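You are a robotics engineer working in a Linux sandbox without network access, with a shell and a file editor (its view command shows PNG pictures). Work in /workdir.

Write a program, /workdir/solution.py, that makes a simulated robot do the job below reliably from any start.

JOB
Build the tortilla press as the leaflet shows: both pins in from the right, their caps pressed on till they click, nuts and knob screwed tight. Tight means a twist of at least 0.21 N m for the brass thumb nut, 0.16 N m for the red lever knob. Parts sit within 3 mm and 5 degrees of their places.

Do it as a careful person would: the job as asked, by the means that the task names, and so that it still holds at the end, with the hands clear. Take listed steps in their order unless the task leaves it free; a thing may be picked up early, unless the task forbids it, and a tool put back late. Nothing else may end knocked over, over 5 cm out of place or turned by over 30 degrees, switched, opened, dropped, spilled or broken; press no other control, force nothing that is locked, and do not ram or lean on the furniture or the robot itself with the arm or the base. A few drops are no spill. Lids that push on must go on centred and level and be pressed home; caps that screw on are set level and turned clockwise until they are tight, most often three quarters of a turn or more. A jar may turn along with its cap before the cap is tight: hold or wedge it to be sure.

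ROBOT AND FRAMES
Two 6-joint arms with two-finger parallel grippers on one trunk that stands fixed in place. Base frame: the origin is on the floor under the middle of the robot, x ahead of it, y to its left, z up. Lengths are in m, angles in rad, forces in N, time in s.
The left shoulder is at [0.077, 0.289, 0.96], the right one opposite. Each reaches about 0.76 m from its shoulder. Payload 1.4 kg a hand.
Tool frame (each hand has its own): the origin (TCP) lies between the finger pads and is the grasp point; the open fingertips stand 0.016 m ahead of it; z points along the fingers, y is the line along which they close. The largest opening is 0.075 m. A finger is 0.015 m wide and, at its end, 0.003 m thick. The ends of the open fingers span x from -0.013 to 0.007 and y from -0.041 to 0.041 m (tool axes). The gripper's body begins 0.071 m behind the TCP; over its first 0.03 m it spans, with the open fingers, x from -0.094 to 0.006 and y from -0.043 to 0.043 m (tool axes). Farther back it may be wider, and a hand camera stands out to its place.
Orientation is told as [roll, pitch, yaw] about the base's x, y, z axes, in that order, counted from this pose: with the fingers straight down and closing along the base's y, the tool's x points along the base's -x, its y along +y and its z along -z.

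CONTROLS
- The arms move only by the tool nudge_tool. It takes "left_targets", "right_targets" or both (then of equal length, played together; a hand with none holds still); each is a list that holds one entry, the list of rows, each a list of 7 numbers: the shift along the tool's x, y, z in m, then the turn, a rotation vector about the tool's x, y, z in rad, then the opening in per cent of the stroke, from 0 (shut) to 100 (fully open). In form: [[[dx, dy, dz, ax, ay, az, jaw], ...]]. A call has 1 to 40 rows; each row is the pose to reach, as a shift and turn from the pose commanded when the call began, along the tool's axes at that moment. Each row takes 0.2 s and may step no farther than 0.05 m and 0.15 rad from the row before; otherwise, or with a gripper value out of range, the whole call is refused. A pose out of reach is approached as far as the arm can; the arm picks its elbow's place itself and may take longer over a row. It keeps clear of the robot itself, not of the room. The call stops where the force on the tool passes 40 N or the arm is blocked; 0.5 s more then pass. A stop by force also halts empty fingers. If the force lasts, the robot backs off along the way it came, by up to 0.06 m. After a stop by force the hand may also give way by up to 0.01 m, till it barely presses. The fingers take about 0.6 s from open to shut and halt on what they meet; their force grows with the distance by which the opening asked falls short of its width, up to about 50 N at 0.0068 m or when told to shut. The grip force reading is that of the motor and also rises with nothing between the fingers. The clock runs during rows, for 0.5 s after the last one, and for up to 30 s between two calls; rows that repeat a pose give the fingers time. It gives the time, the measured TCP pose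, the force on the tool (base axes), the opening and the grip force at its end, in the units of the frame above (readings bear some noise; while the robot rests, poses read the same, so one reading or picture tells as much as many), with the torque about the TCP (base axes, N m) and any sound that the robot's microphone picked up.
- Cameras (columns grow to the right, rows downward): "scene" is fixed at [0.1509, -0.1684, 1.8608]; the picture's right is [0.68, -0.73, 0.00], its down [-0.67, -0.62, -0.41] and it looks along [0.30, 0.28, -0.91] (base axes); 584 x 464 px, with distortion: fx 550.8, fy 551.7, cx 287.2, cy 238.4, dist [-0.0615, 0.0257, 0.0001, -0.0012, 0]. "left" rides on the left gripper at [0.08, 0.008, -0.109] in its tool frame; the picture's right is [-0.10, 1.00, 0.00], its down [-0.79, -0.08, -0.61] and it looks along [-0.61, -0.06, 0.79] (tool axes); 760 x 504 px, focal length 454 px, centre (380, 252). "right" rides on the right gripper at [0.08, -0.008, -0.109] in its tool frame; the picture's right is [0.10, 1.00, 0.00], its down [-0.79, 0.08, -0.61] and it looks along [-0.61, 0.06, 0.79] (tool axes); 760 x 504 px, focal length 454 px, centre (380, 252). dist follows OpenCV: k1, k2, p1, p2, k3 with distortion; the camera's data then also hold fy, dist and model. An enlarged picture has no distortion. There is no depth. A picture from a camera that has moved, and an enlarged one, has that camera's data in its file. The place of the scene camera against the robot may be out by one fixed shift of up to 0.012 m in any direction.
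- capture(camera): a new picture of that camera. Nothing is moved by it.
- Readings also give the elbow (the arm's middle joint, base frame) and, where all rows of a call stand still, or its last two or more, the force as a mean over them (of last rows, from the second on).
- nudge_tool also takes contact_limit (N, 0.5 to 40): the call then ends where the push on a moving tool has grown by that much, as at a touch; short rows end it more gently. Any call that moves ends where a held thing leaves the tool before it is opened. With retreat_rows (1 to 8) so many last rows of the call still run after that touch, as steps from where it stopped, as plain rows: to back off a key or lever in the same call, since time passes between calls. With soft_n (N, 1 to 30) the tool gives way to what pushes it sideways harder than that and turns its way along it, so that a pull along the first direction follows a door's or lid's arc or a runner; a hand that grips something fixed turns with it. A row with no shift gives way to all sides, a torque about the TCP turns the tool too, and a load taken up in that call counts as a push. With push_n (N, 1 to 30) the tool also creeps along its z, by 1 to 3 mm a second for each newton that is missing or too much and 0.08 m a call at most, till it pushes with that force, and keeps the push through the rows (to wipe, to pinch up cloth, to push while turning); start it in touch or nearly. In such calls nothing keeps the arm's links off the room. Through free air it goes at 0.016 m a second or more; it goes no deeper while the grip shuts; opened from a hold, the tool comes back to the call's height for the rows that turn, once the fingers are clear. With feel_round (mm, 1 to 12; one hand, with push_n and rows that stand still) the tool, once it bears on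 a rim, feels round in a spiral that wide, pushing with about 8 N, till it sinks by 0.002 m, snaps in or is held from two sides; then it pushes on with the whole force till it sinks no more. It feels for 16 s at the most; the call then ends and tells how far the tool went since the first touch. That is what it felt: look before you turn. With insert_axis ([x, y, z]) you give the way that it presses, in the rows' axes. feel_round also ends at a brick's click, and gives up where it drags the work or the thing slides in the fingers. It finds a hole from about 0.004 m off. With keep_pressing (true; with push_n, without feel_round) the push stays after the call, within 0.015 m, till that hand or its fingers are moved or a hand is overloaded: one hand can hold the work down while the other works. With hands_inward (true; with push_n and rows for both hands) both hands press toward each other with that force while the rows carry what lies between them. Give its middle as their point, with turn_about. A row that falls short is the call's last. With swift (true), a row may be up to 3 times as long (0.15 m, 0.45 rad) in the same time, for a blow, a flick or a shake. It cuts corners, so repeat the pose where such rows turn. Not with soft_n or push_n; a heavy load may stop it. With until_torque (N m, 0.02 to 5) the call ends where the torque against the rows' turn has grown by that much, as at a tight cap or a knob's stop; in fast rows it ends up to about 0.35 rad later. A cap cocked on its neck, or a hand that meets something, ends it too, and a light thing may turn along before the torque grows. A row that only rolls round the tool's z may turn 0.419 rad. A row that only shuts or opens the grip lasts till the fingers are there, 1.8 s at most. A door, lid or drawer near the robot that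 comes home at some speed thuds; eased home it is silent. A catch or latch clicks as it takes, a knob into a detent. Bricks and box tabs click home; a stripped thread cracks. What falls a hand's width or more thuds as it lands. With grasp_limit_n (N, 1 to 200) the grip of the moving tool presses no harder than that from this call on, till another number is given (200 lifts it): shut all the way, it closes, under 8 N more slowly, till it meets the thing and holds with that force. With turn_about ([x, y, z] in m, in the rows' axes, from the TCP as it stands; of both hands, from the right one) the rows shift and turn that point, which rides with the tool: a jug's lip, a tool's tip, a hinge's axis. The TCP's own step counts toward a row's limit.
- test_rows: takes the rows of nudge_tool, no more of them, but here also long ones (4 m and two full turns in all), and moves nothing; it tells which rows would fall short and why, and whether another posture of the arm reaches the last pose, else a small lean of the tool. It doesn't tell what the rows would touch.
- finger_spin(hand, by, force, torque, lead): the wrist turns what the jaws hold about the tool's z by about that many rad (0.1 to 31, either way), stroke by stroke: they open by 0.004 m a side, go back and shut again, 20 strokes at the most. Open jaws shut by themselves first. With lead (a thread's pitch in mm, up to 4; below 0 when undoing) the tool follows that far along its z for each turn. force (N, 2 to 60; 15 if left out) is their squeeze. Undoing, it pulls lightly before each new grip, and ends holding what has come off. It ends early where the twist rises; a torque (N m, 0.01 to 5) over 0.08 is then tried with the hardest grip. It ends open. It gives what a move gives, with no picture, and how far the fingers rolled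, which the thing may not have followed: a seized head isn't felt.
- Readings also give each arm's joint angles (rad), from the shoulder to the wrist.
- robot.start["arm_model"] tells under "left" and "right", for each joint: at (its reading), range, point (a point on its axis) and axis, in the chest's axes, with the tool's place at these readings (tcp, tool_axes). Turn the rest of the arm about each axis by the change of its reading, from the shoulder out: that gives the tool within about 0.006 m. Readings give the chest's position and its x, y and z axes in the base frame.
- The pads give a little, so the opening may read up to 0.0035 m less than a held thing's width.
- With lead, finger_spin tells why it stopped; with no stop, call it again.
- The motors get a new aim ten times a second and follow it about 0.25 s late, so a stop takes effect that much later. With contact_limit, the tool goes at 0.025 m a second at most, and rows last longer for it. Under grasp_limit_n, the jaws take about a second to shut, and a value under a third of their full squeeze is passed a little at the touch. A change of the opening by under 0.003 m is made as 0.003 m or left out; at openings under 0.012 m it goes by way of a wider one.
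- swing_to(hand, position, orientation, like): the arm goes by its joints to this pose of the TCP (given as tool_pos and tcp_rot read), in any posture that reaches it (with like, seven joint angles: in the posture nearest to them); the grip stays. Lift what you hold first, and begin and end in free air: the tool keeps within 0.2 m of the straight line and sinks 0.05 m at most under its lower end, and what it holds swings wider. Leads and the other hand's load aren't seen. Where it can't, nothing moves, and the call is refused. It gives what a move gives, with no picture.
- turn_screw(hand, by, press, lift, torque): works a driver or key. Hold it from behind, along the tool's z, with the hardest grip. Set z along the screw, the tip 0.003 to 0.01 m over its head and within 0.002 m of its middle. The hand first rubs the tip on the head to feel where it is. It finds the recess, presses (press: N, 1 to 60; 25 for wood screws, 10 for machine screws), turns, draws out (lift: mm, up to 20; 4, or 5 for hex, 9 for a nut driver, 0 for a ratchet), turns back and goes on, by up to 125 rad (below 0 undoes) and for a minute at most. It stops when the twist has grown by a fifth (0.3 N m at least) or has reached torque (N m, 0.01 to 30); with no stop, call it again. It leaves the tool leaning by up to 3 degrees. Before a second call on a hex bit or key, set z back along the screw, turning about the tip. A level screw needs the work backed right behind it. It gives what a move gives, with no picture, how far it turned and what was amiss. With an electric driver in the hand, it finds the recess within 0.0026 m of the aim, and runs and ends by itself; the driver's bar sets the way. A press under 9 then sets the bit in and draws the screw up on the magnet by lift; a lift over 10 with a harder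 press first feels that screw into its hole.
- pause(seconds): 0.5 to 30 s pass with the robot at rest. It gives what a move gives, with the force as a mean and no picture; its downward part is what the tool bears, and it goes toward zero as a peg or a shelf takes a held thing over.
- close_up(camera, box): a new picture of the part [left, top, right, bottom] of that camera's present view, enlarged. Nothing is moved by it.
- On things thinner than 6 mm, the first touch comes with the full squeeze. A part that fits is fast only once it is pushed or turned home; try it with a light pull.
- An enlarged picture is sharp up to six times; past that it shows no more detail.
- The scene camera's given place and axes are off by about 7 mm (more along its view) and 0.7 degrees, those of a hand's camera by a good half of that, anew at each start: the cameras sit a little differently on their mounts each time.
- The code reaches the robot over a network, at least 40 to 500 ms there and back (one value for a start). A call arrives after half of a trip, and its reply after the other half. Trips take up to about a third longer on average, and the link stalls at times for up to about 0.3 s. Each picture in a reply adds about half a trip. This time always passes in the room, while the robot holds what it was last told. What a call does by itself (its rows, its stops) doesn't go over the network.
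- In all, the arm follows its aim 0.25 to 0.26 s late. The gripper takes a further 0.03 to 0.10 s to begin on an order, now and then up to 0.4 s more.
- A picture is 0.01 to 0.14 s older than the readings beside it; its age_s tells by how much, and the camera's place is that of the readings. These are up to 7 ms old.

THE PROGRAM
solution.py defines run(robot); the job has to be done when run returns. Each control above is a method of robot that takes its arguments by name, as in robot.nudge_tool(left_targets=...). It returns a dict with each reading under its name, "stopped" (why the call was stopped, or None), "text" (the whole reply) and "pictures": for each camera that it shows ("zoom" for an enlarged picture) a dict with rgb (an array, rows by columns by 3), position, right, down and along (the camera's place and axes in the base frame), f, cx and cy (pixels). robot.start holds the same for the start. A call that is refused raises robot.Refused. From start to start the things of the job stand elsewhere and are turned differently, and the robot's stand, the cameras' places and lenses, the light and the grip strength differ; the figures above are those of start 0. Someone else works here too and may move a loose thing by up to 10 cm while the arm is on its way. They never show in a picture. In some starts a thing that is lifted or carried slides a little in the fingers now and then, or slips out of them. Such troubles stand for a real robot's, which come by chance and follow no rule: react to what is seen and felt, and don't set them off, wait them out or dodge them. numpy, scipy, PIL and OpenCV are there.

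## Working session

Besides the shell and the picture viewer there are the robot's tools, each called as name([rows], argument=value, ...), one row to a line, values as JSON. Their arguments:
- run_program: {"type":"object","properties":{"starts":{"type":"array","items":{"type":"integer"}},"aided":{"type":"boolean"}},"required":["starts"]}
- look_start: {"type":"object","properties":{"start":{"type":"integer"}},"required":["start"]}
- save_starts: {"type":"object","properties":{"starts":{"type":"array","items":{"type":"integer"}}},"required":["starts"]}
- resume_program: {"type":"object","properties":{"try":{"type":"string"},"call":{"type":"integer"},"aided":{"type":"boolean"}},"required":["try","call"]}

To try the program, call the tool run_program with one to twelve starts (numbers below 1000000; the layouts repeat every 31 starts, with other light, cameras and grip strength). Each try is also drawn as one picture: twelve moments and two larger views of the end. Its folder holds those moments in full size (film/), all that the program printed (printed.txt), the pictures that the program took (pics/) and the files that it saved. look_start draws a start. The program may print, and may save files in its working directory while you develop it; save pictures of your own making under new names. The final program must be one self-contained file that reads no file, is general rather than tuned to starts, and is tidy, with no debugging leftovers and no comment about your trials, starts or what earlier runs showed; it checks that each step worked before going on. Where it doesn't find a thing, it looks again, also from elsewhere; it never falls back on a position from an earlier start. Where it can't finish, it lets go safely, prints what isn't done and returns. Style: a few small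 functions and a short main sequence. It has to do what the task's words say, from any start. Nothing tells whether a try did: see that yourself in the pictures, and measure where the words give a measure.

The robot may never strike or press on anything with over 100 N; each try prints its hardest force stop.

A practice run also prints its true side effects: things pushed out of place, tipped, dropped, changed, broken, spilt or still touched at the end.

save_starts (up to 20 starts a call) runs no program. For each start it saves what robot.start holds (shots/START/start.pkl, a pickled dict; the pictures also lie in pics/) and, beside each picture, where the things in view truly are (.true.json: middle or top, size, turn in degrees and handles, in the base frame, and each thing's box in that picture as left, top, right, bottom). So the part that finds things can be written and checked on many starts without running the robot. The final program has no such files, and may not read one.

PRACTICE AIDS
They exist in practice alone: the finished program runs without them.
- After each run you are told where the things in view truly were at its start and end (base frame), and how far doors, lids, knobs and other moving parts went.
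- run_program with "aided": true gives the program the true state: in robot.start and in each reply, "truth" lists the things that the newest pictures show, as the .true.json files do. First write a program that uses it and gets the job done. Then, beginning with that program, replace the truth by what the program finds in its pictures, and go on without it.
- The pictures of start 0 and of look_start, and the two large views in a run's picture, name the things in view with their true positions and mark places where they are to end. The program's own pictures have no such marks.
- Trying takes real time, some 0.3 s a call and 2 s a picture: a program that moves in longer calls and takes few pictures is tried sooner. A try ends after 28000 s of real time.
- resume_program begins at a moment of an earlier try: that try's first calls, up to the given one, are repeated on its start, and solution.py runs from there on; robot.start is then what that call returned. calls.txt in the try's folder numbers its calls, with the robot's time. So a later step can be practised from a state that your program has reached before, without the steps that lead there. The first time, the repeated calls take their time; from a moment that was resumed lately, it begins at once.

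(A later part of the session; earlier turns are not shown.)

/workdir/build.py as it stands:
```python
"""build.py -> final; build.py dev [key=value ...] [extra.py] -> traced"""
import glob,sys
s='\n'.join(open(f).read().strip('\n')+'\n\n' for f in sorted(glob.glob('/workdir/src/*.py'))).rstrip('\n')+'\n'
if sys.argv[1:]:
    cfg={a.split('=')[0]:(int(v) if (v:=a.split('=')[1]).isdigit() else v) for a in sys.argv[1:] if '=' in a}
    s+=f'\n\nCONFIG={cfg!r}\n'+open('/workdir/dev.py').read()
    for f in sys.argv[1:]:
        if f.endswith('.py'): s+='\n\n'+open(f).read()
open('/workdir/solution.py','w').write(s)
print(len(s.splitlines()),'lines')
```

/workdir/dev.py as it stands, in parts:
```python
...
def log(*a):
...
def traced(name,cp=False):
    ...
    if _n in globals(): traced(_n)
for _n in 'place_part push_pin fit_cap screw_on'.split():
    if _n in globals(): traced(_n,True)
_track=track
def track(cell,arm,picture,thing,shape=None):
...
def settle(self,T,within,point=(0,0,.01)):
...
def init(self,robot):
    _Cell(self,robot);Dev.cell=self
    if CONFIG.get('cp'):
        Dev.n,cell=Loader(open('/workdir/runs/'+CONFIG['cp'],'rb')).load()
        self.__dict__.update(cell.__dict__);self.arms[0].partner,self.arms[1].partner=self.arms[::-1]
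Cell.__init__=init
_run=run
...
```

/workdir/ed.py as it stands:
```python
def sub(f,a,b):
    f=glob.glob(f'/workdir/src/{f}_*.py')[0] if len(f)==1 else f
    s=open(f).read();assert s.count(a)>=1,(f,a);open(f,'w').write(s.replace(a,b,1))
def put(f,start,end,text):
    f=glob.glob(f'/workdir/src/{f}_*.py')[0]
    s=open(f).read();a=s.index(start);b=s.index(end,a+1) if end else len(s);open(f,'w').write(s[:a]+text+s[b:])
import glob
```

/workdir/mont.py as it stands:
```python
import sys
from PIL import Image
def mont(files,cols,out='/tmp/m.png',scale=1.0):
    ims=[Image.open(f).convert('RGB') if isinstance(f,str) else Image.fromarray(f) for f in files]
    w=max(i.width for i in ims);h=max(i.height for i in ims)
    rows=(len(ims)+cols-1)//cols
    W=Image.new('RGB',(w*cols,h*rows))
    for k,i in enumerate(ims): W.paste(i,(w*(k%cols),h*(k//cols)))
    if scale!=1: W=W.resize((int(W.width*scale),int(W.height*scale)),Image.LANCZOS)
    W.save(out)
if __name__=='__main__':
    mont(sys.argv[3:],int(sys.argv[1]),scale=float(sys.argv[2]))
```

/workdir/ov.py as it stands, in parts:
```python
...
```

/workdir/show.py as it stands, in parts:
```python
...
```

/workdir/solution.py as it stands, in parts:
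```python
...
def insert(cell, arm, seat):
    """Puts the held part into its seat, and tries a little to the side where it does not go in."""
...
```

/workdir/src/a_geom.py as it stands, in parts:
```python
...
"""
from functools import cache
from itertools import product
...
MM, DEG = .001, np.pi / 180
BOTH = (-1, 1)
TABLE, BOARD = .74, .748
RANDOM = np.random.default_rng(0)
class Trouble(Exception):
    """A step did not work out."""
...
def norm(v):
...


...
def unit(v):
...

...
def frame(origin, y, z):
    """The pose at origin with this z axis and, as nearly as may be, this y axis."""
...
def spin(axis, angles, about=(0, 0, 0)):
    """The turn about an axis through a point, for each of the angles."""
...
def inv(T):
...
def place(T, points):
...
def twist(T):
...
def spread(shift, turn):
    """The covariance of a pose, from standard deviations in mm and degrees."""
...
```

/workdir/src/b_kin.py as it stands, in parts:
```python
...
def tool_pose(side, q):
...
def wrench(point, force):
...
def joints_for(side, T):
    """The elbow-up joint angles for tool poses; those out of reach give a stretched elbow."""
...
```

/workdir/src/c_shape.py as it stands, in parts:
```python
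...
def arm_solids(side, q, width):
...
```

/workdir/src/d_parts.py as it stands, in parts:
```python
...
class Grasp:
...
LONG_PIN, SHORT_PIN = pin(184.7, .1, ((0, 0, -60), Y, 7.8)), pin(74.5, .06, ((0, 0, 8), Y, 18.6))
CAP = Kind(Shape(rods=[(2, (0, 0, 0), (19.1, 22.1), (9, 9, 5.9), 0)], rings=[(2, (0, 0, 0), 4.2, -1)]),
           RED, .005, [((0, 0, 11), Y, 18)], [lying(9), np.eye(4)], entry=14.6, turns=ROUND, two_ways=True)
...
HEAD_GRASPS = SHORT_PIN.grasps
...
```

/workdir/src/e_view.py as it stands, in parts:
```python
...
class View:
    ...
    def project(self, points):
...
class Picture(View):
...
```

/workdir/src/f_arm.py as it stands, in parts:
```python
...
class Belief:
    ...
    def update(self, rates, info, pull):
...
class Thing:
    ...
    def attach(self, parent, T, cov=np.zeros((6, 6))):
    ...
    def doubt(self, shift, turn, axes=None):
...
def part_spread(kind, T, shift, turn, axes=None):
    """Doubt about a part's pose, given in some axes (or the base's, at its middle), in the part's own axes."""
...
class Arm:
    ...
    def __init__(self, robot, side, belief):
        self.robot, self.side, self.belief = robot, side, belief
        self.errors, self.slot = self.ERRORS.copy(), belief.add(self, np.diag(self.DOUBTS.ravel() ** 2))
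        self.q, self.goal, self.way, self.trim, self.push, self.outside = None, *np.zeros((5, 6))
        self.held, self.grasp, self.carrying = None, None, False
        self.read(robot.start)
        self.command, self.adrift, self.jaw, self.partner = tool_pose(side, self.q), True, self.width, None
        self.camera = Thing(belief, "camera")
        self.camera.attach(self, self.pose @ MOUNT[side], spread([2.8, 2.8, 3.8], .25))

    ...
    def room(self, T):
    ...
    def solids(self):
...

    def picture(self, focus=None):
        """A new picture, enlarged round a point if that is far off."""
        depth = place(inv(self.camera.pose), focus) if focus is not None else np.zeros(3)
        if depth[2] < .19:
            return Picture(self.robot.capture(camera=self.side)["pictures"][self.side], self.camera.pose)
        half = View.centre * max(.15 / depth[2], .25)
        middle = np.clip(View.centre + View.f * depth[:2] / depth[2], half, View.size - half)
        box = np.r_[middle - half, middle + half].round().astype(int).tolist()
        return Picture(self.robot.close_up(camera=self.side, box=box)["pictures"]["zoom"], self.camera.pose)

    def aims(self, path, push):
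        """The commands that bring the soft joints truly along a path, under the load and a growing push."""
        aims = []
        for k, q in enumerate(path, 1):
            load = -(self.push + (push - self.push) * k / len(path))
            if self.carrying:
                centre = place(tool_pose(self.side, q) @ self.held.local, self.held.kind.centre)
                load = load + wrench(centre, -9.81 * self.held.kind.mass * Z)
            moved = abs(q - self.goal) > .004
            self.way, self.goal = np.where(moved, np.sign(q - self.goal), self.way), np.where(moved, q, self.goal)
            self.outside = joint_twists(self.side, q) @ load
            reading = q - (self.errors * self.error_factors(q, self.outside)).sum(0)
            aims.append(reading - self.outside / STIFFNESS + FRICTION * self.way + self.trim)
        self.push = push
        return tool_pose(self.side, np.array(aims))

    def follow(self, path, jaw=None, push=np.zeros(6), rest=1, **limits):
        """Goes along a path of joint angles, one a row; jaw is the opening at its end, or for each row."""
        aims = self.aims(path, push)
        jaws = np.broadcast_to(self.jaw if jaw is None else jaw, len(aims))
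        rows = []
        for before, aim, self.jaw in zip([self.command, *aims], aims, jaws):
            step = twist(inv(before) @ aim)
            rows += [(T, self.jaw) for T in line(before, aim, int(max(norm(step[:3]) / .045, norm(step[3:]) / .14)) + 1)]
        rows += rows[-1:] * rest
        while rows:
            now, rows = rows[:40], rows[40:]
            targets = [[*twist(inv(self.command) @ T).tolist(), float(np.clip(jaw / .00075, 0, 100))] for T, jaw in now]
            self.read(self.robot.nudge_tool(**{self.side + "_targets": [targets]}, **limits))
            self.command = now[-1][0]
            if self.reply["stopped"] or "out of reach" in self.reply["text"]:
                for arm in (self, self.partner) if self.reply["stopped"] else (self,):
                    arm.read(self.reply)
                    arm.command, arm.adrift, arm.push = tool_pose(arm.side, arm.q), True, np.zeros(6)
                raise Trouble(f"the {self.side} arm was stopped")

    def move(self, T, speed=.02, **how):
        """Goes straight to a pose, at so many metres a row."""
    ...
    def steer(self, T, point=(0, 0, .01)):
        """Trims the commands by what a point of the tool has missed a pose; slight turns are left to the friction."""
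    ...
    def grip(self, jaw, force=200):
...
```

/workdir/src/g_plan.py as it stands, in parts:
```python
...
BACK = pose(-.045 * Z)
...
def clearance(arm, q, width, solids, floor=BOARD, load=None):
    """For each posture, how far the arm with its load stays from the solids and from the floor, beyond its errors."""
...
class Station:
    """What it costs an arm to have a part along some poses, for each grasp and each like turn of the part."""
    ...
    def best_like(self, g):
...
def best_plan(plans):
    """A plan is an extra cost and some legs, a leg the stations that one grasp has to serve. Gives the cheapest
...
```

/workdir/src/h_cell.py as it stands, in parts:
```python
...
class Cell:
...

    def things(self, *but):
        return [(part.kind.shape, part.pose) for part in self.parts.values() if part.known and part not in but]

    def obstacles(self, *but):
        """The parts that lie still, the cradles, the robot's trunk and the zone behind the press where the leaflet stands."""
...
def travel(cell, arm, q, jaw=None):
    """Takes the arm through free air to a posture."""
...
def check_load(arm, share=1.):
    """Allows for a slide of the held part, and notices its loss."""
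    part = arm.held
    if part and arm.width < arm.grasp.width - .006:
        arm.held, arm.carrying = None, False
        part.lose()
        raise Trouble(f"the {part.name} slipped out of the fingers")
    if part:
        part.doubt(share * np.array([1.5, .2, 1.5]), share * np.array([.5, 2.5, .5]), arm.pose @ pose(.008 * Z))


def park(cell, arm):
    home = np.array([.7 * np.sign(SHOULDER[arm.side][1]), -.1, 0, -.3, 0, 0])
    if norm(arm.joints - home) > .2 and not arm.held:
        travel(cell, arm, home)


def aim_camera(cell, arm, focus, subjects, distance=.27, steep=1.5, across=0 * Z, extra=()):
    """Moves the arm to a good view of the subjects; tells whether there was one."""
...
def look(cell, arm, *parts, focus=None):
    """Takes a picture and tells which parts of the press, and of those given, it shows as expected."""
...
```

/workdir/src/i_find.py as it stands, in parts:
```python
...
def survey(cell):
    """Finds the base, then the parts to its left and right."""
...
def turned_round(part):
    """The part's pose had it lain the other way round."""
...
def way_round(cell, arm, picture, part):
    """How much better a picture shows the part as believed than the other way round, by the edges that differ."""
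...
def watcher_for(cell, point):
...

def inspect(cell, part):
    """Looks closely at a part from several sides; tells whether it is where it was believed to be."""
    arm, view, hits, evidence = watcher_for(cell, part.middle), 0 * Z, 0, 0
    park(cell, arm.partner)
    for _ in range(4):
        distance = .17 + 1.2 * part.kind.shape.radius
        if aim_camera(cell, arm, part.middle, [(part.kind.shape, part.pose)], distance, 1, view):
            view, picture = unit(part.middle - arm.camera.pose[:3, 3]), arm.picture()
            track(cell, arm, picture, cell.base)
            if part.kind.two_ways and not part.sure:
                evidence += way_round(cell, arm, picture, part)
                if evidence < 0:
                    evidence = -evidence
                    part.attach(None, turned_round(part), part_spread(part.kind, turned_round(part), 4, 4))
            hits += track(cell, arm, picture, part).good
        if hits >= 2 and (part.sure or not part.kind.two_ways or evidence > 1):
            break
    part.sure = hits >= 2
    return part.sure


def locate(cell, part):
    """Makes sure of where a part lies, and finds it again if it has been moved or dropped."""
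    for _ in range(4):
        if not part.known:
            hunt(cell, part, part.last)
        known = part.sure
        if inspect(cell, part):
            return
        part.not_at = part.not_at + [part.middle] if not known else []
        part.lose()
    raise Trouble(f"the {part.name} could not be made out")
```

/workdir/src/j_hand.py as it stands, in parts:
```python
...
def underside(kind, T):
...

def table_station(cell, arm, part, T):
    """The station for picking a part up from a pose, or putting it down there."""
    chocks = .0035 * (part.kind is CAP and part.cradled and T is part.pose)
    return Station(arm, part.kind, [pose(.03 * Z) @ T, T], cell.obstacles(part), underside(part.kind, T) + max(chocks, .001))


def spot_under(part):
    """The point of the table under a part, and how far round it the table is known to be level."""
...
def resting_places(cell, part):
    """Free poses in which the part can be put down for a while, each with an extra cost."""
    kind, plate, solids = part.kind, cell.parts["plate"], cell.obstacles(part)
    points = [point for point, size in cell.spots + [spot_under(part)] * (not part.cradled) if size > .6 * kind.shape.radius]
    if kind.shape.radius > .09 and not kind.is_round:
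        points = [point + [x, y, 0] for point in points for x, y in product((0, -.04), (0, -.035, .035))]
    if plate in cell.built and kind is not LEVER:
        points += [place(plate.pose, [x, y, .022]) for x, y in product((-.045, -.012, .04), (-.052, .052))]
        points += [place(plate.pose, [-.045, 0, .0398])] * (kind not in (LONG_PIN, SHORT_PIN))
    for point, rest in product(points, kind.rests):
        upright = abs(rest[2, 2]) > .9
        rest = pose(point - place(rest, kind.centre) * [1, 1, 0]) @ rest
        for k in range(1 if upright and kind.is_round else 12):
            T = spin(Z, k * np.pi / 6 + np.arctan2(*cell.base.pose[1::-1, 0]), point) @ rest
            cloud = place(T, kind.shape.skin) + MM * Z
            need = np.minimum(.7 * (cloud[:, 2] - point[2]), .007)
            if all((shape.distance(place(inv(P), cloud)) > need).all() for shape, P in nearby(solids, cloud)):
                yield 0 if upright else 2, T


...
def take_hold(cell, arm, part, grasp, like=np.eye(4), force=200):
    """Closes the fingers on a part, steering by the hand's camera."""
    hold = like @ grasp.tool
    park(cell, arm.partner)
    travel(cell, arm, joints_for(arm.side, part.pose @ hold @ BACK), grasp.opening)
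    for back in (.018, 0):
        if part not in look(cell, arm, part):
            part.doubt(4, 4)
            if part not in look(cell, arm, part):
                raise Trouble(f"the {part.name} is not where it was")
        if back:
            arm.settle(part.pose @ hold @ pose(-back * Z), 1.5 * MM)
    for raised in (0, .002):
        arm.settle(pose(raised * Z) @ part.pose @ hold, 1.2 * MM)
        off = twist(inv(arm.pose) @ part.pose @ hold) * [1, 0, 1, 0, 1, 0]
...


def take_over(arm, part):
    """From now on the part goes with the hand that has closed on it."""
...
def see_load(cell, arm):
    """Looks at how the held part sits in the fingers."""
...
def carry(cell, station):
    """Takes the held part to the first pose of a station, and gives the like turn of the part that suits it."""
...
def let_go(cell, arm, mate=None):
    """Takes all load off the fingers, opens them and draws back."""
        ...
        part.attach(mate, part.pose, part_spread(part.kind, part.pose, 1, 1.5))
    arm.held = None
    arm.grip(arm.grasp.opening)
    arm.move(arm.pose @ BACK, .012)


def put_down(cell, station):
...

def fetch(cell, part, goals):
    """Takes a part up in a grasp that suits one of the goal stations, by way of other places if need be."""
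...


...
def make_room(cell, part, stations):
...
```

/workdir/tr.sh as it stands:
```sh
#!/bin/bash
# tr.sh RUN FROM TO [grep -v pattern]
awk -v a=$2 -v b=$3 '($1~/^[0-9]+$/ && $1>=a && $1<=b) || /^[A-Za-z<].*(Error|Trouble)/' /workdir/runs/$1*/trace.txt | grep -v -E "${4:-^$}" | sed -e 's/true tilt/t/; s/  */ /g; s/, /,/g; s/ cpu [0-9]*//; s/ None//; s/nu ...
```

```bash
cd /workdir; W=150 ./tr.sh 019 417 442 'see . (base|plate|block|long|fork|first cap)|NOT . (base|plate|block|long)|park|settled|watch' | tail -45; python show.py 019 433:first_nut 434:first_nut 443:first_nut 454:first_nut 503:first_nut 504:first_nut 2>&1 | tail -1; ls runs/019*/ | grep -E "cp|p43"
```

```text
 417 805.2 . l 2 w26.0 g56.4 F[0.5,-0.2,0.0] T[-0.03,-0.03,0.01] 
 418 806.3 . l 2 w26.0 g56.3 F[0.4,0.3,-1.3] T[-0.02,0.01,0.02] 
 419 806.3 see l first nut n61 sh0.76 m0.65 [ 0.0 -0.0 0.0] [-0.1 0.0 0.0] err[-8.2 4.3 0.9] t 0 yaw -65.0
 420 806.3 see r first nut n63 sh0.76 m0.58 [-0.1 -0.1 -0.0] [-0.1 0.0 -0.0] err[-8.2 4.3 0.9] t 0 yaw -65.0
 421 808.2 . l 2 w26.0 g55.8 F[0.7,1.0,-0.1] T[0.02,0.0,0.03] 
 422 809.3 . l 2 w26.0 g56.2 F[-0.8,0.5,-0.5] T[0.01,0.01,0.03] 
 422 809.3 < align offset [ 0.2 0.7 25.4] turn [-0.0 -0.1 -0.0]
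 422 809.3 == checkpoint aligned
 422 809.3 > drive left seat of first nut
 423 810.4 . l 2 w26.0 g56.1 F[-2.3,0.2,0.7] T[0.03,-0.02,-0.04] 
 424 811.5 . l 2 w26.0 g55.6 F[-1.1,0.8,4.4] T[0.06,0.05,-0.04] 
 425 812.5 . l 2 w26.0 g56.5 F[-1.1,2.8,6.6] T[0.0,0.04,0.02] 
 426 813.6 . l 2 w26.0 g56.4 F[-0.9,2.8,7.4] T[0.08,0.05,-0.03] 
 427 814.7 . l 2 w26.0 g56.1 F[-0.2,3.0,10.7] T[0.09,0.07,-0.05] 
 427 814.7 < drive False offset [-1.2 -1.0 21.9] turn [-0.3 0.5 0.0]
 427 814.7 down hand in seat [ 0.7 -0.5 44.9] yaw 105.0 torque -0.05
 428 814.7 see l first nut n61 sh0.76 m0.60 [ 0.0 -0.0 0.0] [-0.0 0.0 -0.0] err[-7.7 4.7 0.2] t 1 yaw -64.0
 429 814.7 see r first nut n63 sh0.76 m0.58 [-0.2 -0.1 0.0] [ 0.0 0.1 -0.0] err[-7.7 4.5 0.2] t 1 yaw -64.0
 429 814.7 offset [ 0.1 -1.6 21.8]
 429 814.7 stroke 6
 430 818.0 . l 9 w26.0 g56.1 F[0.42,-0.54,-0.33] T[0.03,0.04,0.02] 
 430 818.0 turned hand in seat [ 2.4 -0.2 44.4] yaw 76.3 torque 0.02
 431 818.0 see l first nut n61 sh0.75 m0.56 [ 0.0 0.0 -0.1] [ 0.1 -0.0 -0.0] err[-8.6 4.3 1.1] t 0 yaw -93.0
 432 818.0 offset [ 0.9 0.2 20.7]
 433 820.0 . l 2 w26.0 g56.3 F[0.0,0.0,0.1] T[0.01,0.02,-0.01] 
 434 821.4 . l 4 {'grasp_limit_n': 200} w36.1 g0.0 F[-0.81,-0.07,0.04] T[0.0,-0.02,0.03] 
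 434 821.4 open hand in seat [ 2.7 0.2 45.1] yaw 105.0 torque 0.03
 434 821.4 back 6
 435 823.6 . l 7 w36.1 g0.1 F[1.1,0.0,-0.7] T[0.0,0.01,-0.01] 
 436 824.7 . l 2 w36.1 g0.0 F[0.4,-0.2,-0.1] T[-0.02,-0.01,-0.04] 
 437 825.8 . l 2 w36.1 g0.0 F[-0.5,-0.2,0.4] T[0.01,0.01,-0.02] 
 438 826.9 . l 2 w36.1 g0.0 F[0.3,0.7,0.4] T[0.01,0.03,-0.04] 
 439 828.4 . l 4 {'grasp_limit_n': 20} w25.3 g15.9 F[-0.17,0.14,0.32] T[0.0,-0.02,-0.05] 
 439 828.4 shut hand in seat [ 0.8 0.4 43.3] yaw 133.6 torque -0.05
 440 828.4 see l first nut n61 sh0.63 m0.54 [ 0.1 0.2 -5.4] [ 0.3 -1.4 -0.0] err[-8.6 2.8 8.9] t 0 yaw -102.0
 440 828.4 offset [-1.3 -0.8 15.4]
 440 828.4 stroke 8
 441 831.8 . l 11 w25.1 g16.5 F[-1.17,-1.69,1.2] T[0.0,0.01,0.03] 
 441 831.8 turned hand in seat [ 3.0 -0.5 42.3] yaw 65.4 torque 0.03
 442 831.8 see l first nut n60 sh0.71 m0.64 [ 0.6 0.2 -2.0] [ 0.1 -0.3 -0.0] err[-9.6 3.4 6.9] t 0 yaw -141.0
IndexError: list index out of range
cp_422.pkl
cp_511.pkl
p431.jpg
p432.jpg
```

```bash
cd /workdir
cat > src/k_join.py <<'E'
# ---------------------------------------------------------------- joining the parts

class Seat:
    """The place of a part on its mate, with the most force that it may take to get it there."""

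    def __init__(self, part, mate, local, force, short=0.):
        self.part, self.mate, self.local, self.force = part, mate, local @ pose(short * Z), force
        self.entry = part.kind.entry - short

    def short(self, height):
        return Seat(self.part, self.mate, self.local, self.force, height)

    def pose(self, height=0.):
        return self.mate.pose @ self.local @ pose(height * Z)

    def tool(self, height, aside=(0, 0)):
        return self.pose(height) @ pose([*aside, 0]) @ inv(self.part.local)

    def lead(self):
        """The held part's leading point, in the tool's axes."""
        return place(self.part.local, self.part.kind.lead)

    def offset(self):
        """Where the part's leading point is, counted from where it belongs."""
        return place(inv(self.pose()) @ self.part.pose, self.part.kind.lead) - self.part.kind.lead

    def match(self):
        """Gives the seat that like turn about its axis which the part has."""
        kind, T = self.part.kind, inv(self.pose()) @ self.part.pose
        roll, step = np.arctan2(T[1, 0], T[0, 0]), 2 * np.pi / len(kind.likes)
        self.local = self.local @ spin(Z, roll if kind.is_round else round(roll / step) * step)

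    def holds(self, height, play=.004):
        """Whether the part sits squarely in its seat, at most this far from home."""
        if not (self.part.known and self.mate.known):
            return False
        self.match()
        offset, turn = self.offset(), twist(inv(self.pose()) @ self.part.pose)[3:]
        return -.004 < offset[2] < height and norm(offset[:2]) < play and norm(turn) < (9 if self.part.kind.is_round else 4) * DEG

    def entered(self):
        return self.holds(self.entry - .004)

    def push(self, force):
        return wrench(place(self.part.pose, self.part.kind.centre), -force * self.pose()[:3, 2])

    def stations(self, cell, arms, entry, grasps=None):
        """A function that gives the stations at this seat, as if some parts were not there."""
        poses = [self.pose(height) for height in np.linspace(entry, 0, 3 + int(entry / .07))]
        return lambda *ignored: [Station(arm, self.part.kind, poses, cell.obstacles(self.part, *ignored), BOARD + .003,
                                         grasps, self.force) for arm in arms]


def watch(cell, arm, seat, axis):
    """Sets the free hand's camera to watch the held part meet its mate, across one of the seat's axes."""
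    watcher, part = arm.partner, seat.part
    focus = place(seat.pose(seat.entry), part.kind.lead)
    sweeps = [solid for h in (0, seat.entry / 2) for solid in arm_solids(arm.side, joints_for(arm.side, seat.tool(h)), .075)]
    subjects = [(part.kind.shape, seat.pose(seat.entry + .004)), (seat.mate.kind.shape, seat.mate.pose)]
    return watcher if aim_camera(cell, watcher, focus, subjects, .3, 0, seat.pose()[:3, axis], sweeps) else None


def approach(cell, arm, seat, watcher, gap, aside=(0, 0)):
    """Looks at the held part and its mate, then brings the part in line, a gap short of the mate."""
    seen = see_load(cell, arm)
    seen += look(cell, watcher, seat.part, focus=place(arm.pose, seat.lead())) if watcher else []
    if not set(seen) & set(cell.built):
        raise Trouble("the press is not where it was")
    T = seat.tool(seat.entry + gap, aside)
    if clearance(arm, joints_for(arm.side, T), arm.width, cell.obstacles()).min() < -.004:
        raise Trouble(f"the {seat.part.name} sits badly in the fingers")
    arm.settle(T, MM, seat.lead())


def align(cell, arm, seat):
    """Lines the held part up with its seat as seen from two sides; gives the arm that watches it."""
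    approach(cell, arm, seat, watch(cell, arm, seat, 0), .01)
    watcher = watch(cell, arm, seat, 1)
    approach(cell, arm, seat, watcher, .006)
    return watcher


def drive(arm, seat, aside=(0, 0), most=None):
    """Pushes the held part toward home in short steps, harder where it sticks; tells whether it got there."""
    force, free = 0, arm.torque
    while (height := seat.offset()[2]) > .0008:
        entering = height > seat.entry - .004
        if height > seat.entry - .03 and not force:
            arm.steer(seat.tool(height, aside), seat.lead())
        step = min(height + .001, .003 if entering else .006)
        arm.follow([joints_for(arm.side, seat.tool(height - step, aside))], push=seat.push(force))
        check_load(arm, .1)
        if entering and norm(arm.torque - free) > .3:
            return False
        if height - seat.offset()[2] > .3 * step:
            force = max(force - 1, 0)
        elif force >= (2 if entering else most or seat.force):
            return height < .0025
        else:
            force += 1 + force // 3
    return True


def peck(cell, arm, seat, watcher, most=None):
    """Tries to get the held part into its seat, a little to the side where it does not go in at once."""
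    for aside in np.array([(0, 0), (0, 0), (0, 1), (1, 0), (0, -1), (-1, 0)]) * MM:
        approach(cell, arm, seat, watcher, .004, aside)
        drive(arm, seat, aside, most)
        cell.base.doubt([.7, .7, 0], [0, 0, .3])
        check_load(arm, .5)
        see_load(cell, arm)
        if seat.offset()[2] < .002 or seat.offset()[2] < seat.entry - .004 and drive(arm, seat, aside, most):
            return True
        arm.move(seat.tool(seat.entry + .006), .008)
        check_load(arm, .5)
    return False


def bring(cell, seat, arms):
    """Clears the way to a seat and brings the part before it; gives the arm that holds it."""
    stations = seat.stations(cell, arms, seat.entry + .02)
    make_room(cell, seat.part, stations)
    goal = fetch(cell, seat.part, stations())
    seat.local = seat.local @ carry(cell, goal)
    return goal.arm


def place_part(cell, seat):
    arm = bring(cell, seat, cell.arms)
    if not any(peck(cell, arm, seat, align(cell, arm, seat)) for _ in range(2)):
        raise Trouble(f"the {seat.part.name} does not go into its place")
    let_go(cell, arm, seat.mate)


def regrasp(cell, seat, arms, force=200):
    """Grips a part that sticks in its seat, in a way that lets the hand get it home; a pin by its head."""
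    kind = seat.part.kind
    seat.match()
    stations = seat.stations(cell, arms, max(seat.offset()[2], 0), HEAD_GRASPS if kind is LONG_PIN else None)()
    _, plan, grasps = best_plan([(0, [[station]]) for station in stations])
    if plan is None:
        raise Trouble(f"the {seat.part.name} is out of reach")
    station, g = plan[1][0][0], grasps[0]
    take_hold(cell, station.arm, seat.part, station.grasps[g], kind.likes[station.best_like(g)], force)
    return station.arm


def fit_pin(cell, seat):
    """The long pin is carried by its shaft, where it balances, and gripped anew for the second half of its way."""
    if not seat.entered():
        place_part(cell, seat.short(.085 * (seat.part.kind is LONG_PIN)))
    if seat.offset()[2] > .002:
        arm = regrasp(cell, seat, cell.arms)
        take_over(arm, seat.part)
        see_load(cell, arm)
        drive(arm, seat)
        let_go(cell, arm, seat.mate)


def press_together(cell, arm, seat):
    """Presses the cap on ever harder till it clicks, with the other hand pushing back on the pin."""
    brace, stay, force = arm.partner, arm.partner.joints, 0
    while force < seat.force and cell.clicks() == cell.caps():
        force += 3
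        brace.follow([stay] * 2, push=-seat.push(force))
        arm.follow([joints_for(arm.side, seat.tool(seat.offset()[2] - MM))] * 2, push=seat.push(force))
    for force in range(force - 4, -4, -4):
        for hand, way in ((arm, 1), (brace, -1)):
            hand.follow([hand.joints], push=seat.push(way * max(force, 0)))


def fit_cap(cell, seat):
    pin = Seat(seat.mate, seat.mate.parent, seat.mate.local, seat.force)
    arm = cell.arms[int(cell.base.pose[1, 1] < 0)]
    make_room(cell, pin.part, pin.stations(cell, [arm.partner], 0, HEAD_GRASPS))
    if seat.entered():
        take_over(regrasp(cell, seat, [arm]), seat.part)
    else:
        align(cell, bring(cell, seat, [arm]), seat)
    regrasp(cell, pin, [arm.partner])
    if not (seat.entered() or peck(cell, arm, seat.short(.003), None, 4)):
        raise Trouble(f"the {seat.part.name} does not go on its pin")
    press_together(cell, arm, seat)
    let_go(cell, arm, seat.mate)
    let_go(cell, arm.partner)
    if cell.clicks() == cell.caps():
        raise Trouble(f"the {seat.part.name} has not clicked")


def free_turn(cell, arm, seat, way):
    """How far the hand can turn round a part in its seat, from where it first gripped it."""
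    angles = way * np.arange(45) * .08
    q = joints_for(arm.side, seat.part.pose @ spin(Z, angles) @ arm.grasp.tool)
    gaps = clearance(arm, q, arm.grasp.width + .008, cell.obstacles(seat.part) + arm.partner.solids()).min(1)
    free = (room(q - arm.errors[0]) > .13) & (gaps > min(gaps[0], 0) - .0005)
    return angles[np.argmin(np.r_[free[1:], False])]


def stroke(cell, arm, seat, force):
    """Opens the fingers, goes back, grips with some force and turns clockwise. Gives the turn and the last twist."""
    part, first, last = seat.part, free_turn(cell, arm, seat, 1), free_turn(cell, arm, seat, -1)
    now = twist(inv(part.pose) @ arm.pose @ inv(arm.grasp.tool))[5]
    now = first - (first + .5 - now) % (2 * np.pi) + .5
    back, forth = (np.linspace(a, b, int(abs(a - b) / .12) + 2) for a, b in ((now, first), (first, last)))
    poses = spin(Z, np.r_[now, back, first, first, forth])
    poses[-len(forth):, 2, 3] = (forth - first) * PITCH / (2 * np.pi) - np.linspace(0, .0012, len(forth))
    jaws = np.r_[arm.jaw, [arm.grasp.width + .008] * (len(back) + 1), [0] * (len(forth) + 1)]
    arm.follow(joints_for(arm.side, part.pose @ poses @ arm.grasp.tool), jaws, rest=3, grasp_limit_n=force)
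    if abs(arm.width - arm.grasp.width + .001) > .004:
        raise Trouble(f"the fingers have lost the {part.name}")
    return first - last, arm.torque @ seat.pose()[:3, 2]


def screw_on(cell, seat):
    """Turns in a light grip, which slips before the thread can strip, and grips harder till the twist is enough."""
    part, need = seat.part, seat.part.kind.torque
    if not seat.entered():
        place_part(cell, seat.short(.008))
        part.doubt([0, 0, 2], 0)
    force, turned, twists = 1.3 * need / part.kind.grasps[0].width, 0, [0]
    arm = regrasp(cell, seat, cell.arms, force)
    while min(twists[-2:]) < 1.5 * need + .05:
        if turned > 60 or force > 60:
            raise Trouble(f"the {part.name} does not get tight")
        turn, twisted = stroke(cell, arm, seat, force)
        turned += max(turn, .5)
        twists.append(twisted)
        sunk = min(turn * PITCH / (2 * np.pi), max(seat.offset()[2], 0))
        part.attach(seat.mate, seat.pose(seat.offset()[2] - sunk), spread([.3, .3, .5], .3))
        if len(twists) % 4 == 2:
            look(cell, arm, part)
        if twisted < 1.5 * need + .05 and (twisted > .12 or seat.offset()[2] < MM):
            force *= 1.25
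    let_go(cell, arm)
E
cat > src/l_main.py <<'E'
# ---------------------------------------------------------------- the job

def across(x, y, z):
    """The seat of a pin whose head is at this point on the right."""
    return frame(np.array([x, y, z]) * MM, X, -Y)


def cap_seat(pin):
    return pose((.0146 - pin.entry) * Z, np.pi * X)


STEPS = [("plate", "base", pose([0, 0, .0303]), 4, place_part),
         ("long pin", "base", across(95, -85, 42.1), 4, fit_pin),
         ("first cap", "long pin", cap_seat(LONG_PIN), 27, fit_cap),
         ("block", "plate", pose([.0261, 0, .0398]), 20, place_part),
         ("fork", "base", pose([-.11, 0, .0303]), 10, place_part),
         ("first nut", "base", pose([-.11, .068, .0423]), 3, screw_on),
         ("second nut", "base", pose([-.11, -.068, .0423]), 3, screw_on),
         ("lever", "fork", pose([0, 0, .0742]), 4, place_part),
         ("short pin", "fork", across(0, -30, 75.5), 4, fit_pin),
         ("second cap", "short pin", cap_seat(SHORT_PIN), 27, fit_cap),
         ("knob", "lever", pose([.2287, 0, .0121]), 3, screw_on)]


def verify(cell, seat):
    """Looks whether a part has stayed in its place, and from then on counts it as part of the press."""
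    part = seat.part
    for built in cell.built[1:]:
        built.doubt(.4, .15)
    if not inspect(cell, part, seat.pose()[:3, 3] if part.kind.is_round else None):
        raise Trouble(f"the {part.name} does not show in its place")
    if not seat.holds(.0025, .002):
        raise Trouble(f"the {part.name} is not home")
    info = inv(spread(.7, .3))
    cell.belief.update(np.eye(len(cell.belief.cov))[part.slot], info, info @ twist(inv(part.local) @ seat.local))
    cell.built.append(part)


def free_hands(cell, seat):
    for arm in cell.arms:
        if arm.held and not (arm.held is seat.part and seat.entered()):
            set_aside(cell, arm)
        elif arm.grasp:
            let_go(cell, arm, seat.mate)


def do_step(cell, seat, join):
    """Joins a part to the press; after any trouble, frees the hands, finds the press again and starts over."""
    for attempt in range(6):
        try:
            if attempt:
                free_hands(cell, seat)
                locate(cell, cell.base)
                locate(cell, seat.part)
            join(cell, seat)
            return verify(cell, seat)
        except Trouble as trouble:
            print(f"{seat.part.name}: {trouble}")
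    free_hands(cell, seat)
    raise Trouble(f"the {seat.part.name} could not be fitted")


def run(robot):
    cell = Cell(robot)
    try:
        survey(cell)
        for name, mate, local, force, join in STEPS:
            if cell.parts[name] not in cell.built:
                do_step(cell, Seat(cell.parts[name], cell.parts[mate], local, force), join)
    except Trouble as trouble:
        print(f"Stopped: {trouble}. Not done:", ", ".join(name for name, *_ in STEPS if cell.parts[name] not in cell.built))
    for arm in cell.arms:
        with suppress(Trouble):
            park(cell, arm)
E
cat > /tmp/e.py <<'E'
import sys;sys.path.insert(0,'/workdir')
from ed import *
sub('a','from functools','from contextlib import suppress\nfrom functools')
sub('a','TABLE, BOARD = .74, .748','TABLE, BOARD, PITCH = .74, .748, .00125')
sub('f','self.held, self.grasp, self.carrying = None, None, False','self.held, self.grasp, self.carrying, self.clicks = None, None, False, 0')
sub('f','''            self.command = now[-1][0]
''','''            self.command = now[-1][0]
            self.clicks += "snap" in self.reply["text"]
''')
put('f','    def picture(self','    def aims','''    def picture(self, focus=None, reach=.083):
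        """A new picture, enlarged to show no more than some reach round a point."""
        point = Z if focus is None else place(inv(self.camera.pose), focus)
        share = View.f * reach / max(point[2], .01) / View.centre[1]
        if focus is None or share > .8:
            return Picture(self.robot.capture(camera=self.side)["pictures"][self.side], self.camera.pose)
        half = View.centre * max(share, .25)
        middle = np.clip(View(self.camera.pose).project(point), half, View.size - half)
        box = np.r_[middle - half, middle + half].round().astype(int).tolist()
        return Picture(self.robot.close_up(camera=self.side, box=box)["pictures"]["zoom"], self.camera.pose)

''')
sub('h','''    def things(self''','''    def clicks(self):
        return sum(arm.clicks for arm in self.arms)

    def caps(self):
        return sum(part.kind is CAP for part in self.built)

    def things(self''')
put('i','def inspect','def locate','''def inspect(cell, part, focus=None):
    """Looks closely at a part from several sides; tells whether it is where it was believed to be."""
    arm, view, hits, evidence = watcher_for(cell, part.middle), 0 * Z, 0, 0
    size, doubtful = part.kind.shape.radius if focus is None else .02, part.kind.two_ways and not part.sure
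    park(cell, arm.partner)
    for _ in range(4):
        point = part.middle if focus is None else focus
        if aim_camera(cell, arm, point, [(part.kind.shape, part.pose)], .17 + 1.2 * size, 1, view):
            view, picture = unit(point - arm.camera.pose[:3, 3]), arm.picture()
            if part is not cell.base:
                track(cell, arm, picture, cell.base)
            if doubtful:
                if part.kind is CAP and track(cell, arm, picture, part).good:
                    picture = arm.picture(part.middle, .035)
                evidence += way_round(cell, arm, picture, part)
                if evidence < 0:
                    evidence = -evidence
                    part.attach(None, turned_round(part), part_spread(part.kind, turned_round(part), 4, 4))
            hits += track(cell, arm, picture, part).good
        if hits >= 2 and (not doubtful or evidence > 1):
            break
    part.sure = hits >= 2
    return part.sure


''')
sub('j','''    hold = like @ grasp.tool
    park(cell, arm.partner)
    travel(cell, arm, joints_for(arm.side, part.pose @ hold @ BACK), grasp.opening)
''','''    hold = like @ grasp.tool
    park(cell, arm.partner)
    travel(cell, arm, joints_for(arm.side, part.pose @ hold @ BACK), grasp.opening)
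    arm.grasp = grasp
''')
sub('h','if norm(arm.joints - home) > .2 and not arm.held:','if norm(arm.joints - home) > .2 and not arm.grasp:')
sub('h','''        arm.held, arm.carrying = None, False
''','''        arm.held, arm.grasp, arm.carrying = None, None, False
''')
sub('j','''    arm.held = None
    arm.grip(arm.grasp.opening)
    arm.move(arm.pose @ BACK, .012)''','''    opening, arm.held, arm.grasp = arm.grasp.opening, None, None
    arm.grip(opening)
    arm.move(arm.pose @ BACK, .012)''')
sub('j','def fetch(','''def set_aside(cell, arm):
    """Puts the held part down wherever the grip that the hand has allows it."""
    part, grasps = arm.held, [Grasp(inv(arm.held.local), arm.grasp.width, 0)]
    plans = [(cost, [[table_station(cell, arm, part, T, grasps)]]) for cost, T in resting_places(cell, part)]
    plan = best_plan(plans)[1]
    if plan is None:
        raise Trouble(f"there is no place to put the {part.name} down")
    put_down(cell, plan[1][0][0])


def fetch(''')
sub('j','def table_station(cell, arm, part, T):','def table_station(cell, arm, part, T, grasps=None):')
sub('j','''    return Station(arm, part.kind, [pose(.03 * Z) @ T, T], cell.obstacles(part), underside(part.kind, T) + max(chocks, .001))''',
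'''    floor = underside(part.kind, T) + max(chocks, .001)
    return Station(arm, part.kind, [pose(.03 * Z) @ T, T], cell.obstacles(part), floor, grasps)''')
sub('j','[spot_under(part)] * (not part.cradled)','[spot_under(part)] * (not part.cradled and not part.parent)')
sub('dev.py',"for _n in 'place_part push_pin fit_cap screw_on'.split():\n    if _n in globals(): traced(_n,True)",
 "for _n in 'place_part fit_pin fit_cap screw_on peck stroke set_aside free_hands locate'.split(): traced(_n)\ntraced('do_step',True);STEPS=[(*s[:4],globals()[s[4].__name__ if 0 else n]) for s,n in zip(STEPS,[s[4].__name__ for s in STEPS])]\n_print=print\ndef print(*a): log('PRINT',*a);_print(*a)")
sub('dev.py',"self.arms[0].partner,self.arms[1].partner=self.arms[::-1]","self.arms[0].partner,self.arms[1].partner=self.arms[::-1]\n        for a in self.arms: a.__dict__.setdefault('clicks',.5)")
E
python /tmp/e.py; cat > exp_a.py <<'E'
_survey0=Cell.__init__
def init2(self,robot):
    _survey0(self,robot);a=self.arms[0];a.command=tool_pose('left',a.q);a.adrift=True
    for a in self.arms: a.grasp=None
Cell.__init__=init2
E
python build.py dev cp=016_start4/cp_392.pkl exp_a.py
```

```text
1912 lines
```

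resume_program(try="016_start4", call=392, aided=true)

```text
start 4: the program ran to its end; ended at 1873 s after 376 calls; force stops 0; side effects: press fork is still touched; press nut1 is still touched; picture: runs/020_start4/film.png
truly, at the start (base frame, m): press base middle [0.449, 0.118, 0.772], turned -94.0 degrees; pressing plate middle [0.494, 0.352, 0.774], turned -91.0 degrees; pressure block middle [0.336, 0.36, 0.759], turned 8.0 degrees; lever fork middle [0.587, -0.125, 0.795], turned -90.0 degrees; press lever middle [0.454, 0.493, 0.768], turned -91.0 degrees; long pin middle [0.465, -0.131, 0.764], turned 0.0 degrees; short pin middle [0.405, -0.071, 0.764], turned 0.0 degrees; red pin cap middle [0.404, -0.16, 0.757], turned 180.0 degrees; red pin cap middle [0.404, -0.215, 0.757], turned 180.0 degrees; brass thumb nut middle [0.306, -0.034, 0.758], turned -144.0 degrees; brass thumb nut middle [0.331, -0.094, 0.758], turned -147.0 degrees; red lever knob middle [0.327, -0.205, 0.765], turned 45.0 degrees; blue prep board middle [0.451, 0.398, 0.744], turned -91.0 degrees; black prep board middle [0.45, -0.13, 0.752], turned -90.0 degrees
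truly, at the end (base frame, m): press base middle [0.445, 0.112, 0.772], turned -98.0 degrees; pressing plate middle [0.467, 0.108, 0.796], turned -98.0 degrees; pressure block middle [0.479, 0.107, 0.821], turned -98.0 degrees; lever fork middle [0.344, 0.126, 0.816], turned -98.0 degrees; press lever middle [0.454, 0.493, 0.768], turned -91.0 degrees; long pin middle [0.548, 0.097, 0.781], turned 172.0 degrees; short pin middle [0.405, -0.071, 0.764], turned 0.0 degrees; red pin cap middle [0.404, -0.16, 0.757], turned 180.0 degrees; red pin cap middle [0.561, 0.195, 0.781], turned 172.0 degrees; brass thumb nut middle [0.354, 0.194, 0.792], turned -124.0 degrees; brass thumb nut middle [0.335, 0.06, 0.792], turned -154.0 degrees; red lever knob middle [0.325, -0.203, 0.765], turned 104.0 degrees; black prep board middle [0.45, -0.13, 0.752], turned -90.0 degrees; blue prep board middle [0.451, 0.398, 0.744], turned -91.0 degrees; red peg middle [0.36, -0.715, 0.748], turned -6.0 degrees; green peg middle [0.365, -0.77, 0.748], turned 5.0 degrees
first nut: the fingers have lost the first nut
first nut: the left arm was stopped
second nut: the left arm was stopped
second nut: the left arm was stopped
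second nut: the fingers have lost the second nut
second nut: the left arm was stopped
second nut: the left arm was stopped
second nut: the left arm was stopped
Stopped: the left arm was stopped. Not done: second nut, lever, short pin, second cap, knob
calls 768 time 1873.1 cpu 68
```

```bash
cd /workdir; grep -E "PRINT|checkpoint|< (stroke|drive|peck|verify)|Error|heard|REFUSED" runs/020*/trace.txt | sed -e 's/  */ /g; s/ cpu [0-9]*//' | cut -c1-110 | head -150
```

```text
 392 0.0 == checkpoint do_step
 434 813.2 < drive True offset [0.0 0.4 0.1] turn [0.0 0.2 0.2]
 435 813.2 < peck True offset [-0.1 0.1 -0.0] turn [-0.0 0.3 0.2]
 449 845.1 < stroke [1.44,0.03984] offset [-0.5 -0.1 8.6] turn [-0.6 -0.2 0.0]
 451 854.1 < stroke [1.52,0.02013] offset [0.0 0.3 8.1] turn [-0.1 0.0 0.0]
 452 862.9 < stroke [1.52,0.03041] offset [ 0.0 -0.0 7.8] turn [ 0.0 -0.0 0.0]
 453 871.4 < stroke [1.52,0.03986] offset [ 0.0 -0.0 7.5] turn [ 0.0 -0.0 0.0]
 454 880.0 < stroke [1.52,0.0002759] offset [ 0.0 -0.0 7.2] turn [ 0.0 -0.0 0.0]
 456 889.0 < stroke [1.52,0.02996] offset [0.1 0.2 6.7] turn [-0.1 0.0 0.0]
 457 897.5 < stroke [1.52,0.06034] offset [0.0 0.0 6.4] turn [ 0.0 -0.0 -0.0]
 458 906.2 < stroke [1.52,0.03014] offset [-0.0 -0.0 6.1] turn [ 0.0 -0.0 -0.0]
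 459 914.5 < stroke [1.52,0.03024] offset [0.0 0.0 5.8] turn [ 0.0 -0.0 -0.0]
 461 923.2 < stroke [1.52,0.0304] offset [-0.0 0.2 5.3] turn [-0.0 0.0 -0.0]
 462 932.0 < stroke [1.52,0.03993] offset [0.0 0.0 5.0] turn [ 0.0 -0.0 -0.0]
 463 940.5 < stroke [1.52,0.05018] offset [0.0 0.0 4.7] turn [ 0.0 -0.0 -0.0]
 464 948.8 < stroke [1.52,-0.02998] offset [0.0 0.0 4.4] turn [ 0.0 -0.0 -0.0]
 466 957.6 < stroke [1.52,0.09042] offset [0.0 0.2 3.9] turn [-0.0 0.0 0.0]
 467 966.3 < stroke [1.52,0.03049] offset [0.0 0.0 3.6] turn [0.0 0.0 0.0]
 468 974.9 < stroke [1.52,0.01999] offset [0.0 0.0 3.3] turn [0.0 0.0 0.0]
 469 983.6 < stroke [1.52,0.0503] offset [0.0 0.0 3.0] turn [0.0 0.0 0.0]
 471 992.6 < stroke [1.52,0.09006] offset [0.1 0.1 2.6] turn [-0.0 0.0 0.0]
 472 1001.2 < stroke [1.52,0.01981] offset [0.0 0.0 2.3] turn [-0.0 0.0 0.0]
 473 1009.8 < stroke [1.52,0.03967] offset [-0.0 -0.0 2.0] turn [-0.0 0.0 0.0]
 474 1018.2 < stroke [1.52,0.06005] offset [ 0.0 -0.0 1.7] turn [-0.0 0.0 0.0]
 476 1027.3 < stroke [1.52,0.03024] offset [0.1 0.1 1.4] turn [-0.0 0.0 0.0]
 477 1036.1 < stroke [1.52,0.06017] offset [0.0 0.0 1.1] turn [0.0 0.0 0.0]
 478 1044.8 < stroke [1.52,0.03996] offset [0.0 0.0 0.8] turn [0.0 0.0 0.0]
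 479 1053.4 < stroke [1.52,-0.06018] offset [ 0.0 -0.0 0.5] turn [0.0 0.0 0.0]
 481 1062.4 < stroke [1.52,0.1898] offset [0.2 0.0 0.2] turn [-0.0 0.0 0.0]
 482 1070.8 < stroke [1.52,0.06984] offset [0.0 0.0 0.0] turn [-0.0 -0.0 0.0]
 483 1079.2 < stroke TROUBLE the fingers have lost the first nut
 483 1079.2 PRINT first nut: the fingers have lost the first nut
 484 1080.5 PRINT first nut: the left arm was stopped
 504 1128.6 < stroke [1.52,0.05983] offset [0.2 0.0 0.2] turn [ 0.1 -0.1 0.0]
 506 1137.8 < stroke [1.52,0.02987] offset [ 0.0 0.0 -0.0] turn [-0.0 0.0 -0.0]
 507 1146.4 < stroke [1.52,1.85] offset [-0.0 0.0 -0.0] turn [-0.0 -0.0 -0.0]
 508 1155.0 < stroke [1.52,1.558] offset [-0.0 0.0 -0.0] turn [-0.0 -0.0 -0.0]
 515 1170.3 < verify None offset [0.1 0.0 0.1] turn [-0.0 -0.0 -0.0]
 515 1170.3 == checkpoint do_step
 552 1249.9 < drive False offset [ 0.2 0.0 13.4] turn [-0.2 -0.2 -0.2]
 562 1258.6 < drive False offset [-0.3 -0.1 13.7] turn [-0.3 -0.0 -0.2]
 575 1270.7 < drive False offset [-0.0 0.6 13.8] turn [-0.2 0.2 -0.2]
 587 1281.8 < drive False offset [ 0.9 -0.4 13.6] turn [-0.1 0.3 -0.3]
 600 1293.7 < drive True offset [ 0.2 -1.7 -0.5] turn [ 0.0 -0.1 0.0]
 601 1293.7 < peck True offset [-0.5 -1.3 -0.1] turn [ 0.7 -0.4 -0.0]
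 617 1333.2 < stroke [2.32,0.04025] offset [-0.5 -1.9 9.6] turn [ 0.0 -1.1 -0.0]
 620 1346.0 < stroke [2.4,0.03021] offset [-0.5 -0.7 9.3] turn [ 0.2 -0.2 -0.0]
 622 1358.6 < stroke [2.4,0.05974] offset [ 0.0 -0.0 8.8] turn [-0.0 0.0 -0.0]
 624 1371.2 < stroke [2.4,0.06036] offset [-0.0 0.0 8.4] turn [-0.0 0.0 -0.0]
 626 1383.6 < stroke [2.4,0.03984] offset [ 0.0 -0.0 7.9] turn [-0.0 0.0 -0.0]
 629 1396.5 < stroke [2.4,0.04984] offset [-0.3 -0.5 7.6] turn [ 0.1 -0.1 -0.0]
 631 1409.0 < stroke [2.4,0.0298] offset [0.0 0.0 7.1] turn [-0.0 -0.0 0.0]
 633 1421.2 < stroke [2.4,0.03025] offset [0.0 0.0 6.6] turn [-0.0 -0.0 0.0]
 635 1433.4 < stroke [2.4,0.01995] offset [-0.0 0.0 6.1] turn [-0.0 -0.0 0.0]
 638 1445.9 < stroke [2.4,0.03984] offset [-0.5 -0.5 5.7] turn [ 0.1 -0.2 -0.0]
 640 1458.4 < stroke [2.4,0.05001] offset [0.0 0.0 5.2] turn [-0.0 -0.0 -0.0]
 642 1470.8 < stroke [2.4,0.06965] offset [ 0.0 -0.0 4.7] turn [-0.0 -0.0 -0.0]
 644 1483.1 < stroke [2.4,0.009912] offset [ 0.0 -0.0 4.2] turn [-0.0 -0.0 -0.0]
 647 1496.0 < stroke [2.4,0.06015] offset [-0.2 -0.5 3.9] turn [ 0.1 -0.1 -0.0]
 649 1508.3 < stroke [2.4,0.06005] offset [ 0.0 -0.0 3.5] turn [ 0.0 0.0 -0.0]
 651 1520.8 < stroke [2.4,0.04966] offset [ 0.0 -0.0 3.0] turn [ 0.0 0.0 -0.0]
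 653 1533.1 < stroke [2.4,0.1997] offset [0.0 0.0 2.5] turn [ 0.0 0.0 -0.0]
 656 1546.1 < stroke [2.4,0.2001] offset [-0.3 -0.5 2.3] turn [ 0.1 -0.0 -0.0]
 657 1555.8 < stroke TROUBLE the left arm was stopped
 657 1555.8 PRINT second nut: the left arm was stopped
 677 1607.0 < stroke TROUBLE the left arm was stopped
 677 1607.0 PRINT second nut: the left arm was stopped
 696 1657.6 < stroke [2.32,0.1999] offset [-0.3 -0.3 0.6] turn [ 0.3 0.0 -0.0]
 699 1670.3 < stroke TROUBLE the fingers have lost the second nut
 699 1670.3 PRINT second nut: the fingers have lost the second nut
 719 1721.3 < stroke [2.4,0.09029] offset [-0.2 -0.3 0.3] turn [ 0.1 -0.1 0.0]
 722 1734.5 < stroke [2.4,0.1002] offset [ 0.0 -0.3 0.2] turn [ 0.1 -0.0 0.0]
 724 1747.5 < stroke [2.4,0.1603] offset [ 0.0 0.0 -0.0] turn [-0.0 -0.0 0.0]
 726 1760.3 < stroke [2.4,0.2001] offset [ 0.0 0.0 -0.0] turn [-0.0 -0.0 0.0]
 727 1770.4 < stroke TROUBLE the left arm was stopped
 727 1770.4 PRINT second nut: the left arm was stopped
 748 1822.2 < stroke TROUBLE the left arm was stopped
 748 1822.2 PRINT second nut: the left arm was stopped
 767 1871.8 < stroke TROUBLE the left arm was stopped
 767 1871.8 PRINT second nut: the left arm was stopped
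 768 1873.1 PRINT Stopped: the left arm was stopped. Not done: second nut, lever, short pin, second cap, knob
 768 1873.1 == checkpoint end
 768 1873.1 PRINT calls 768 time 1873.1
```

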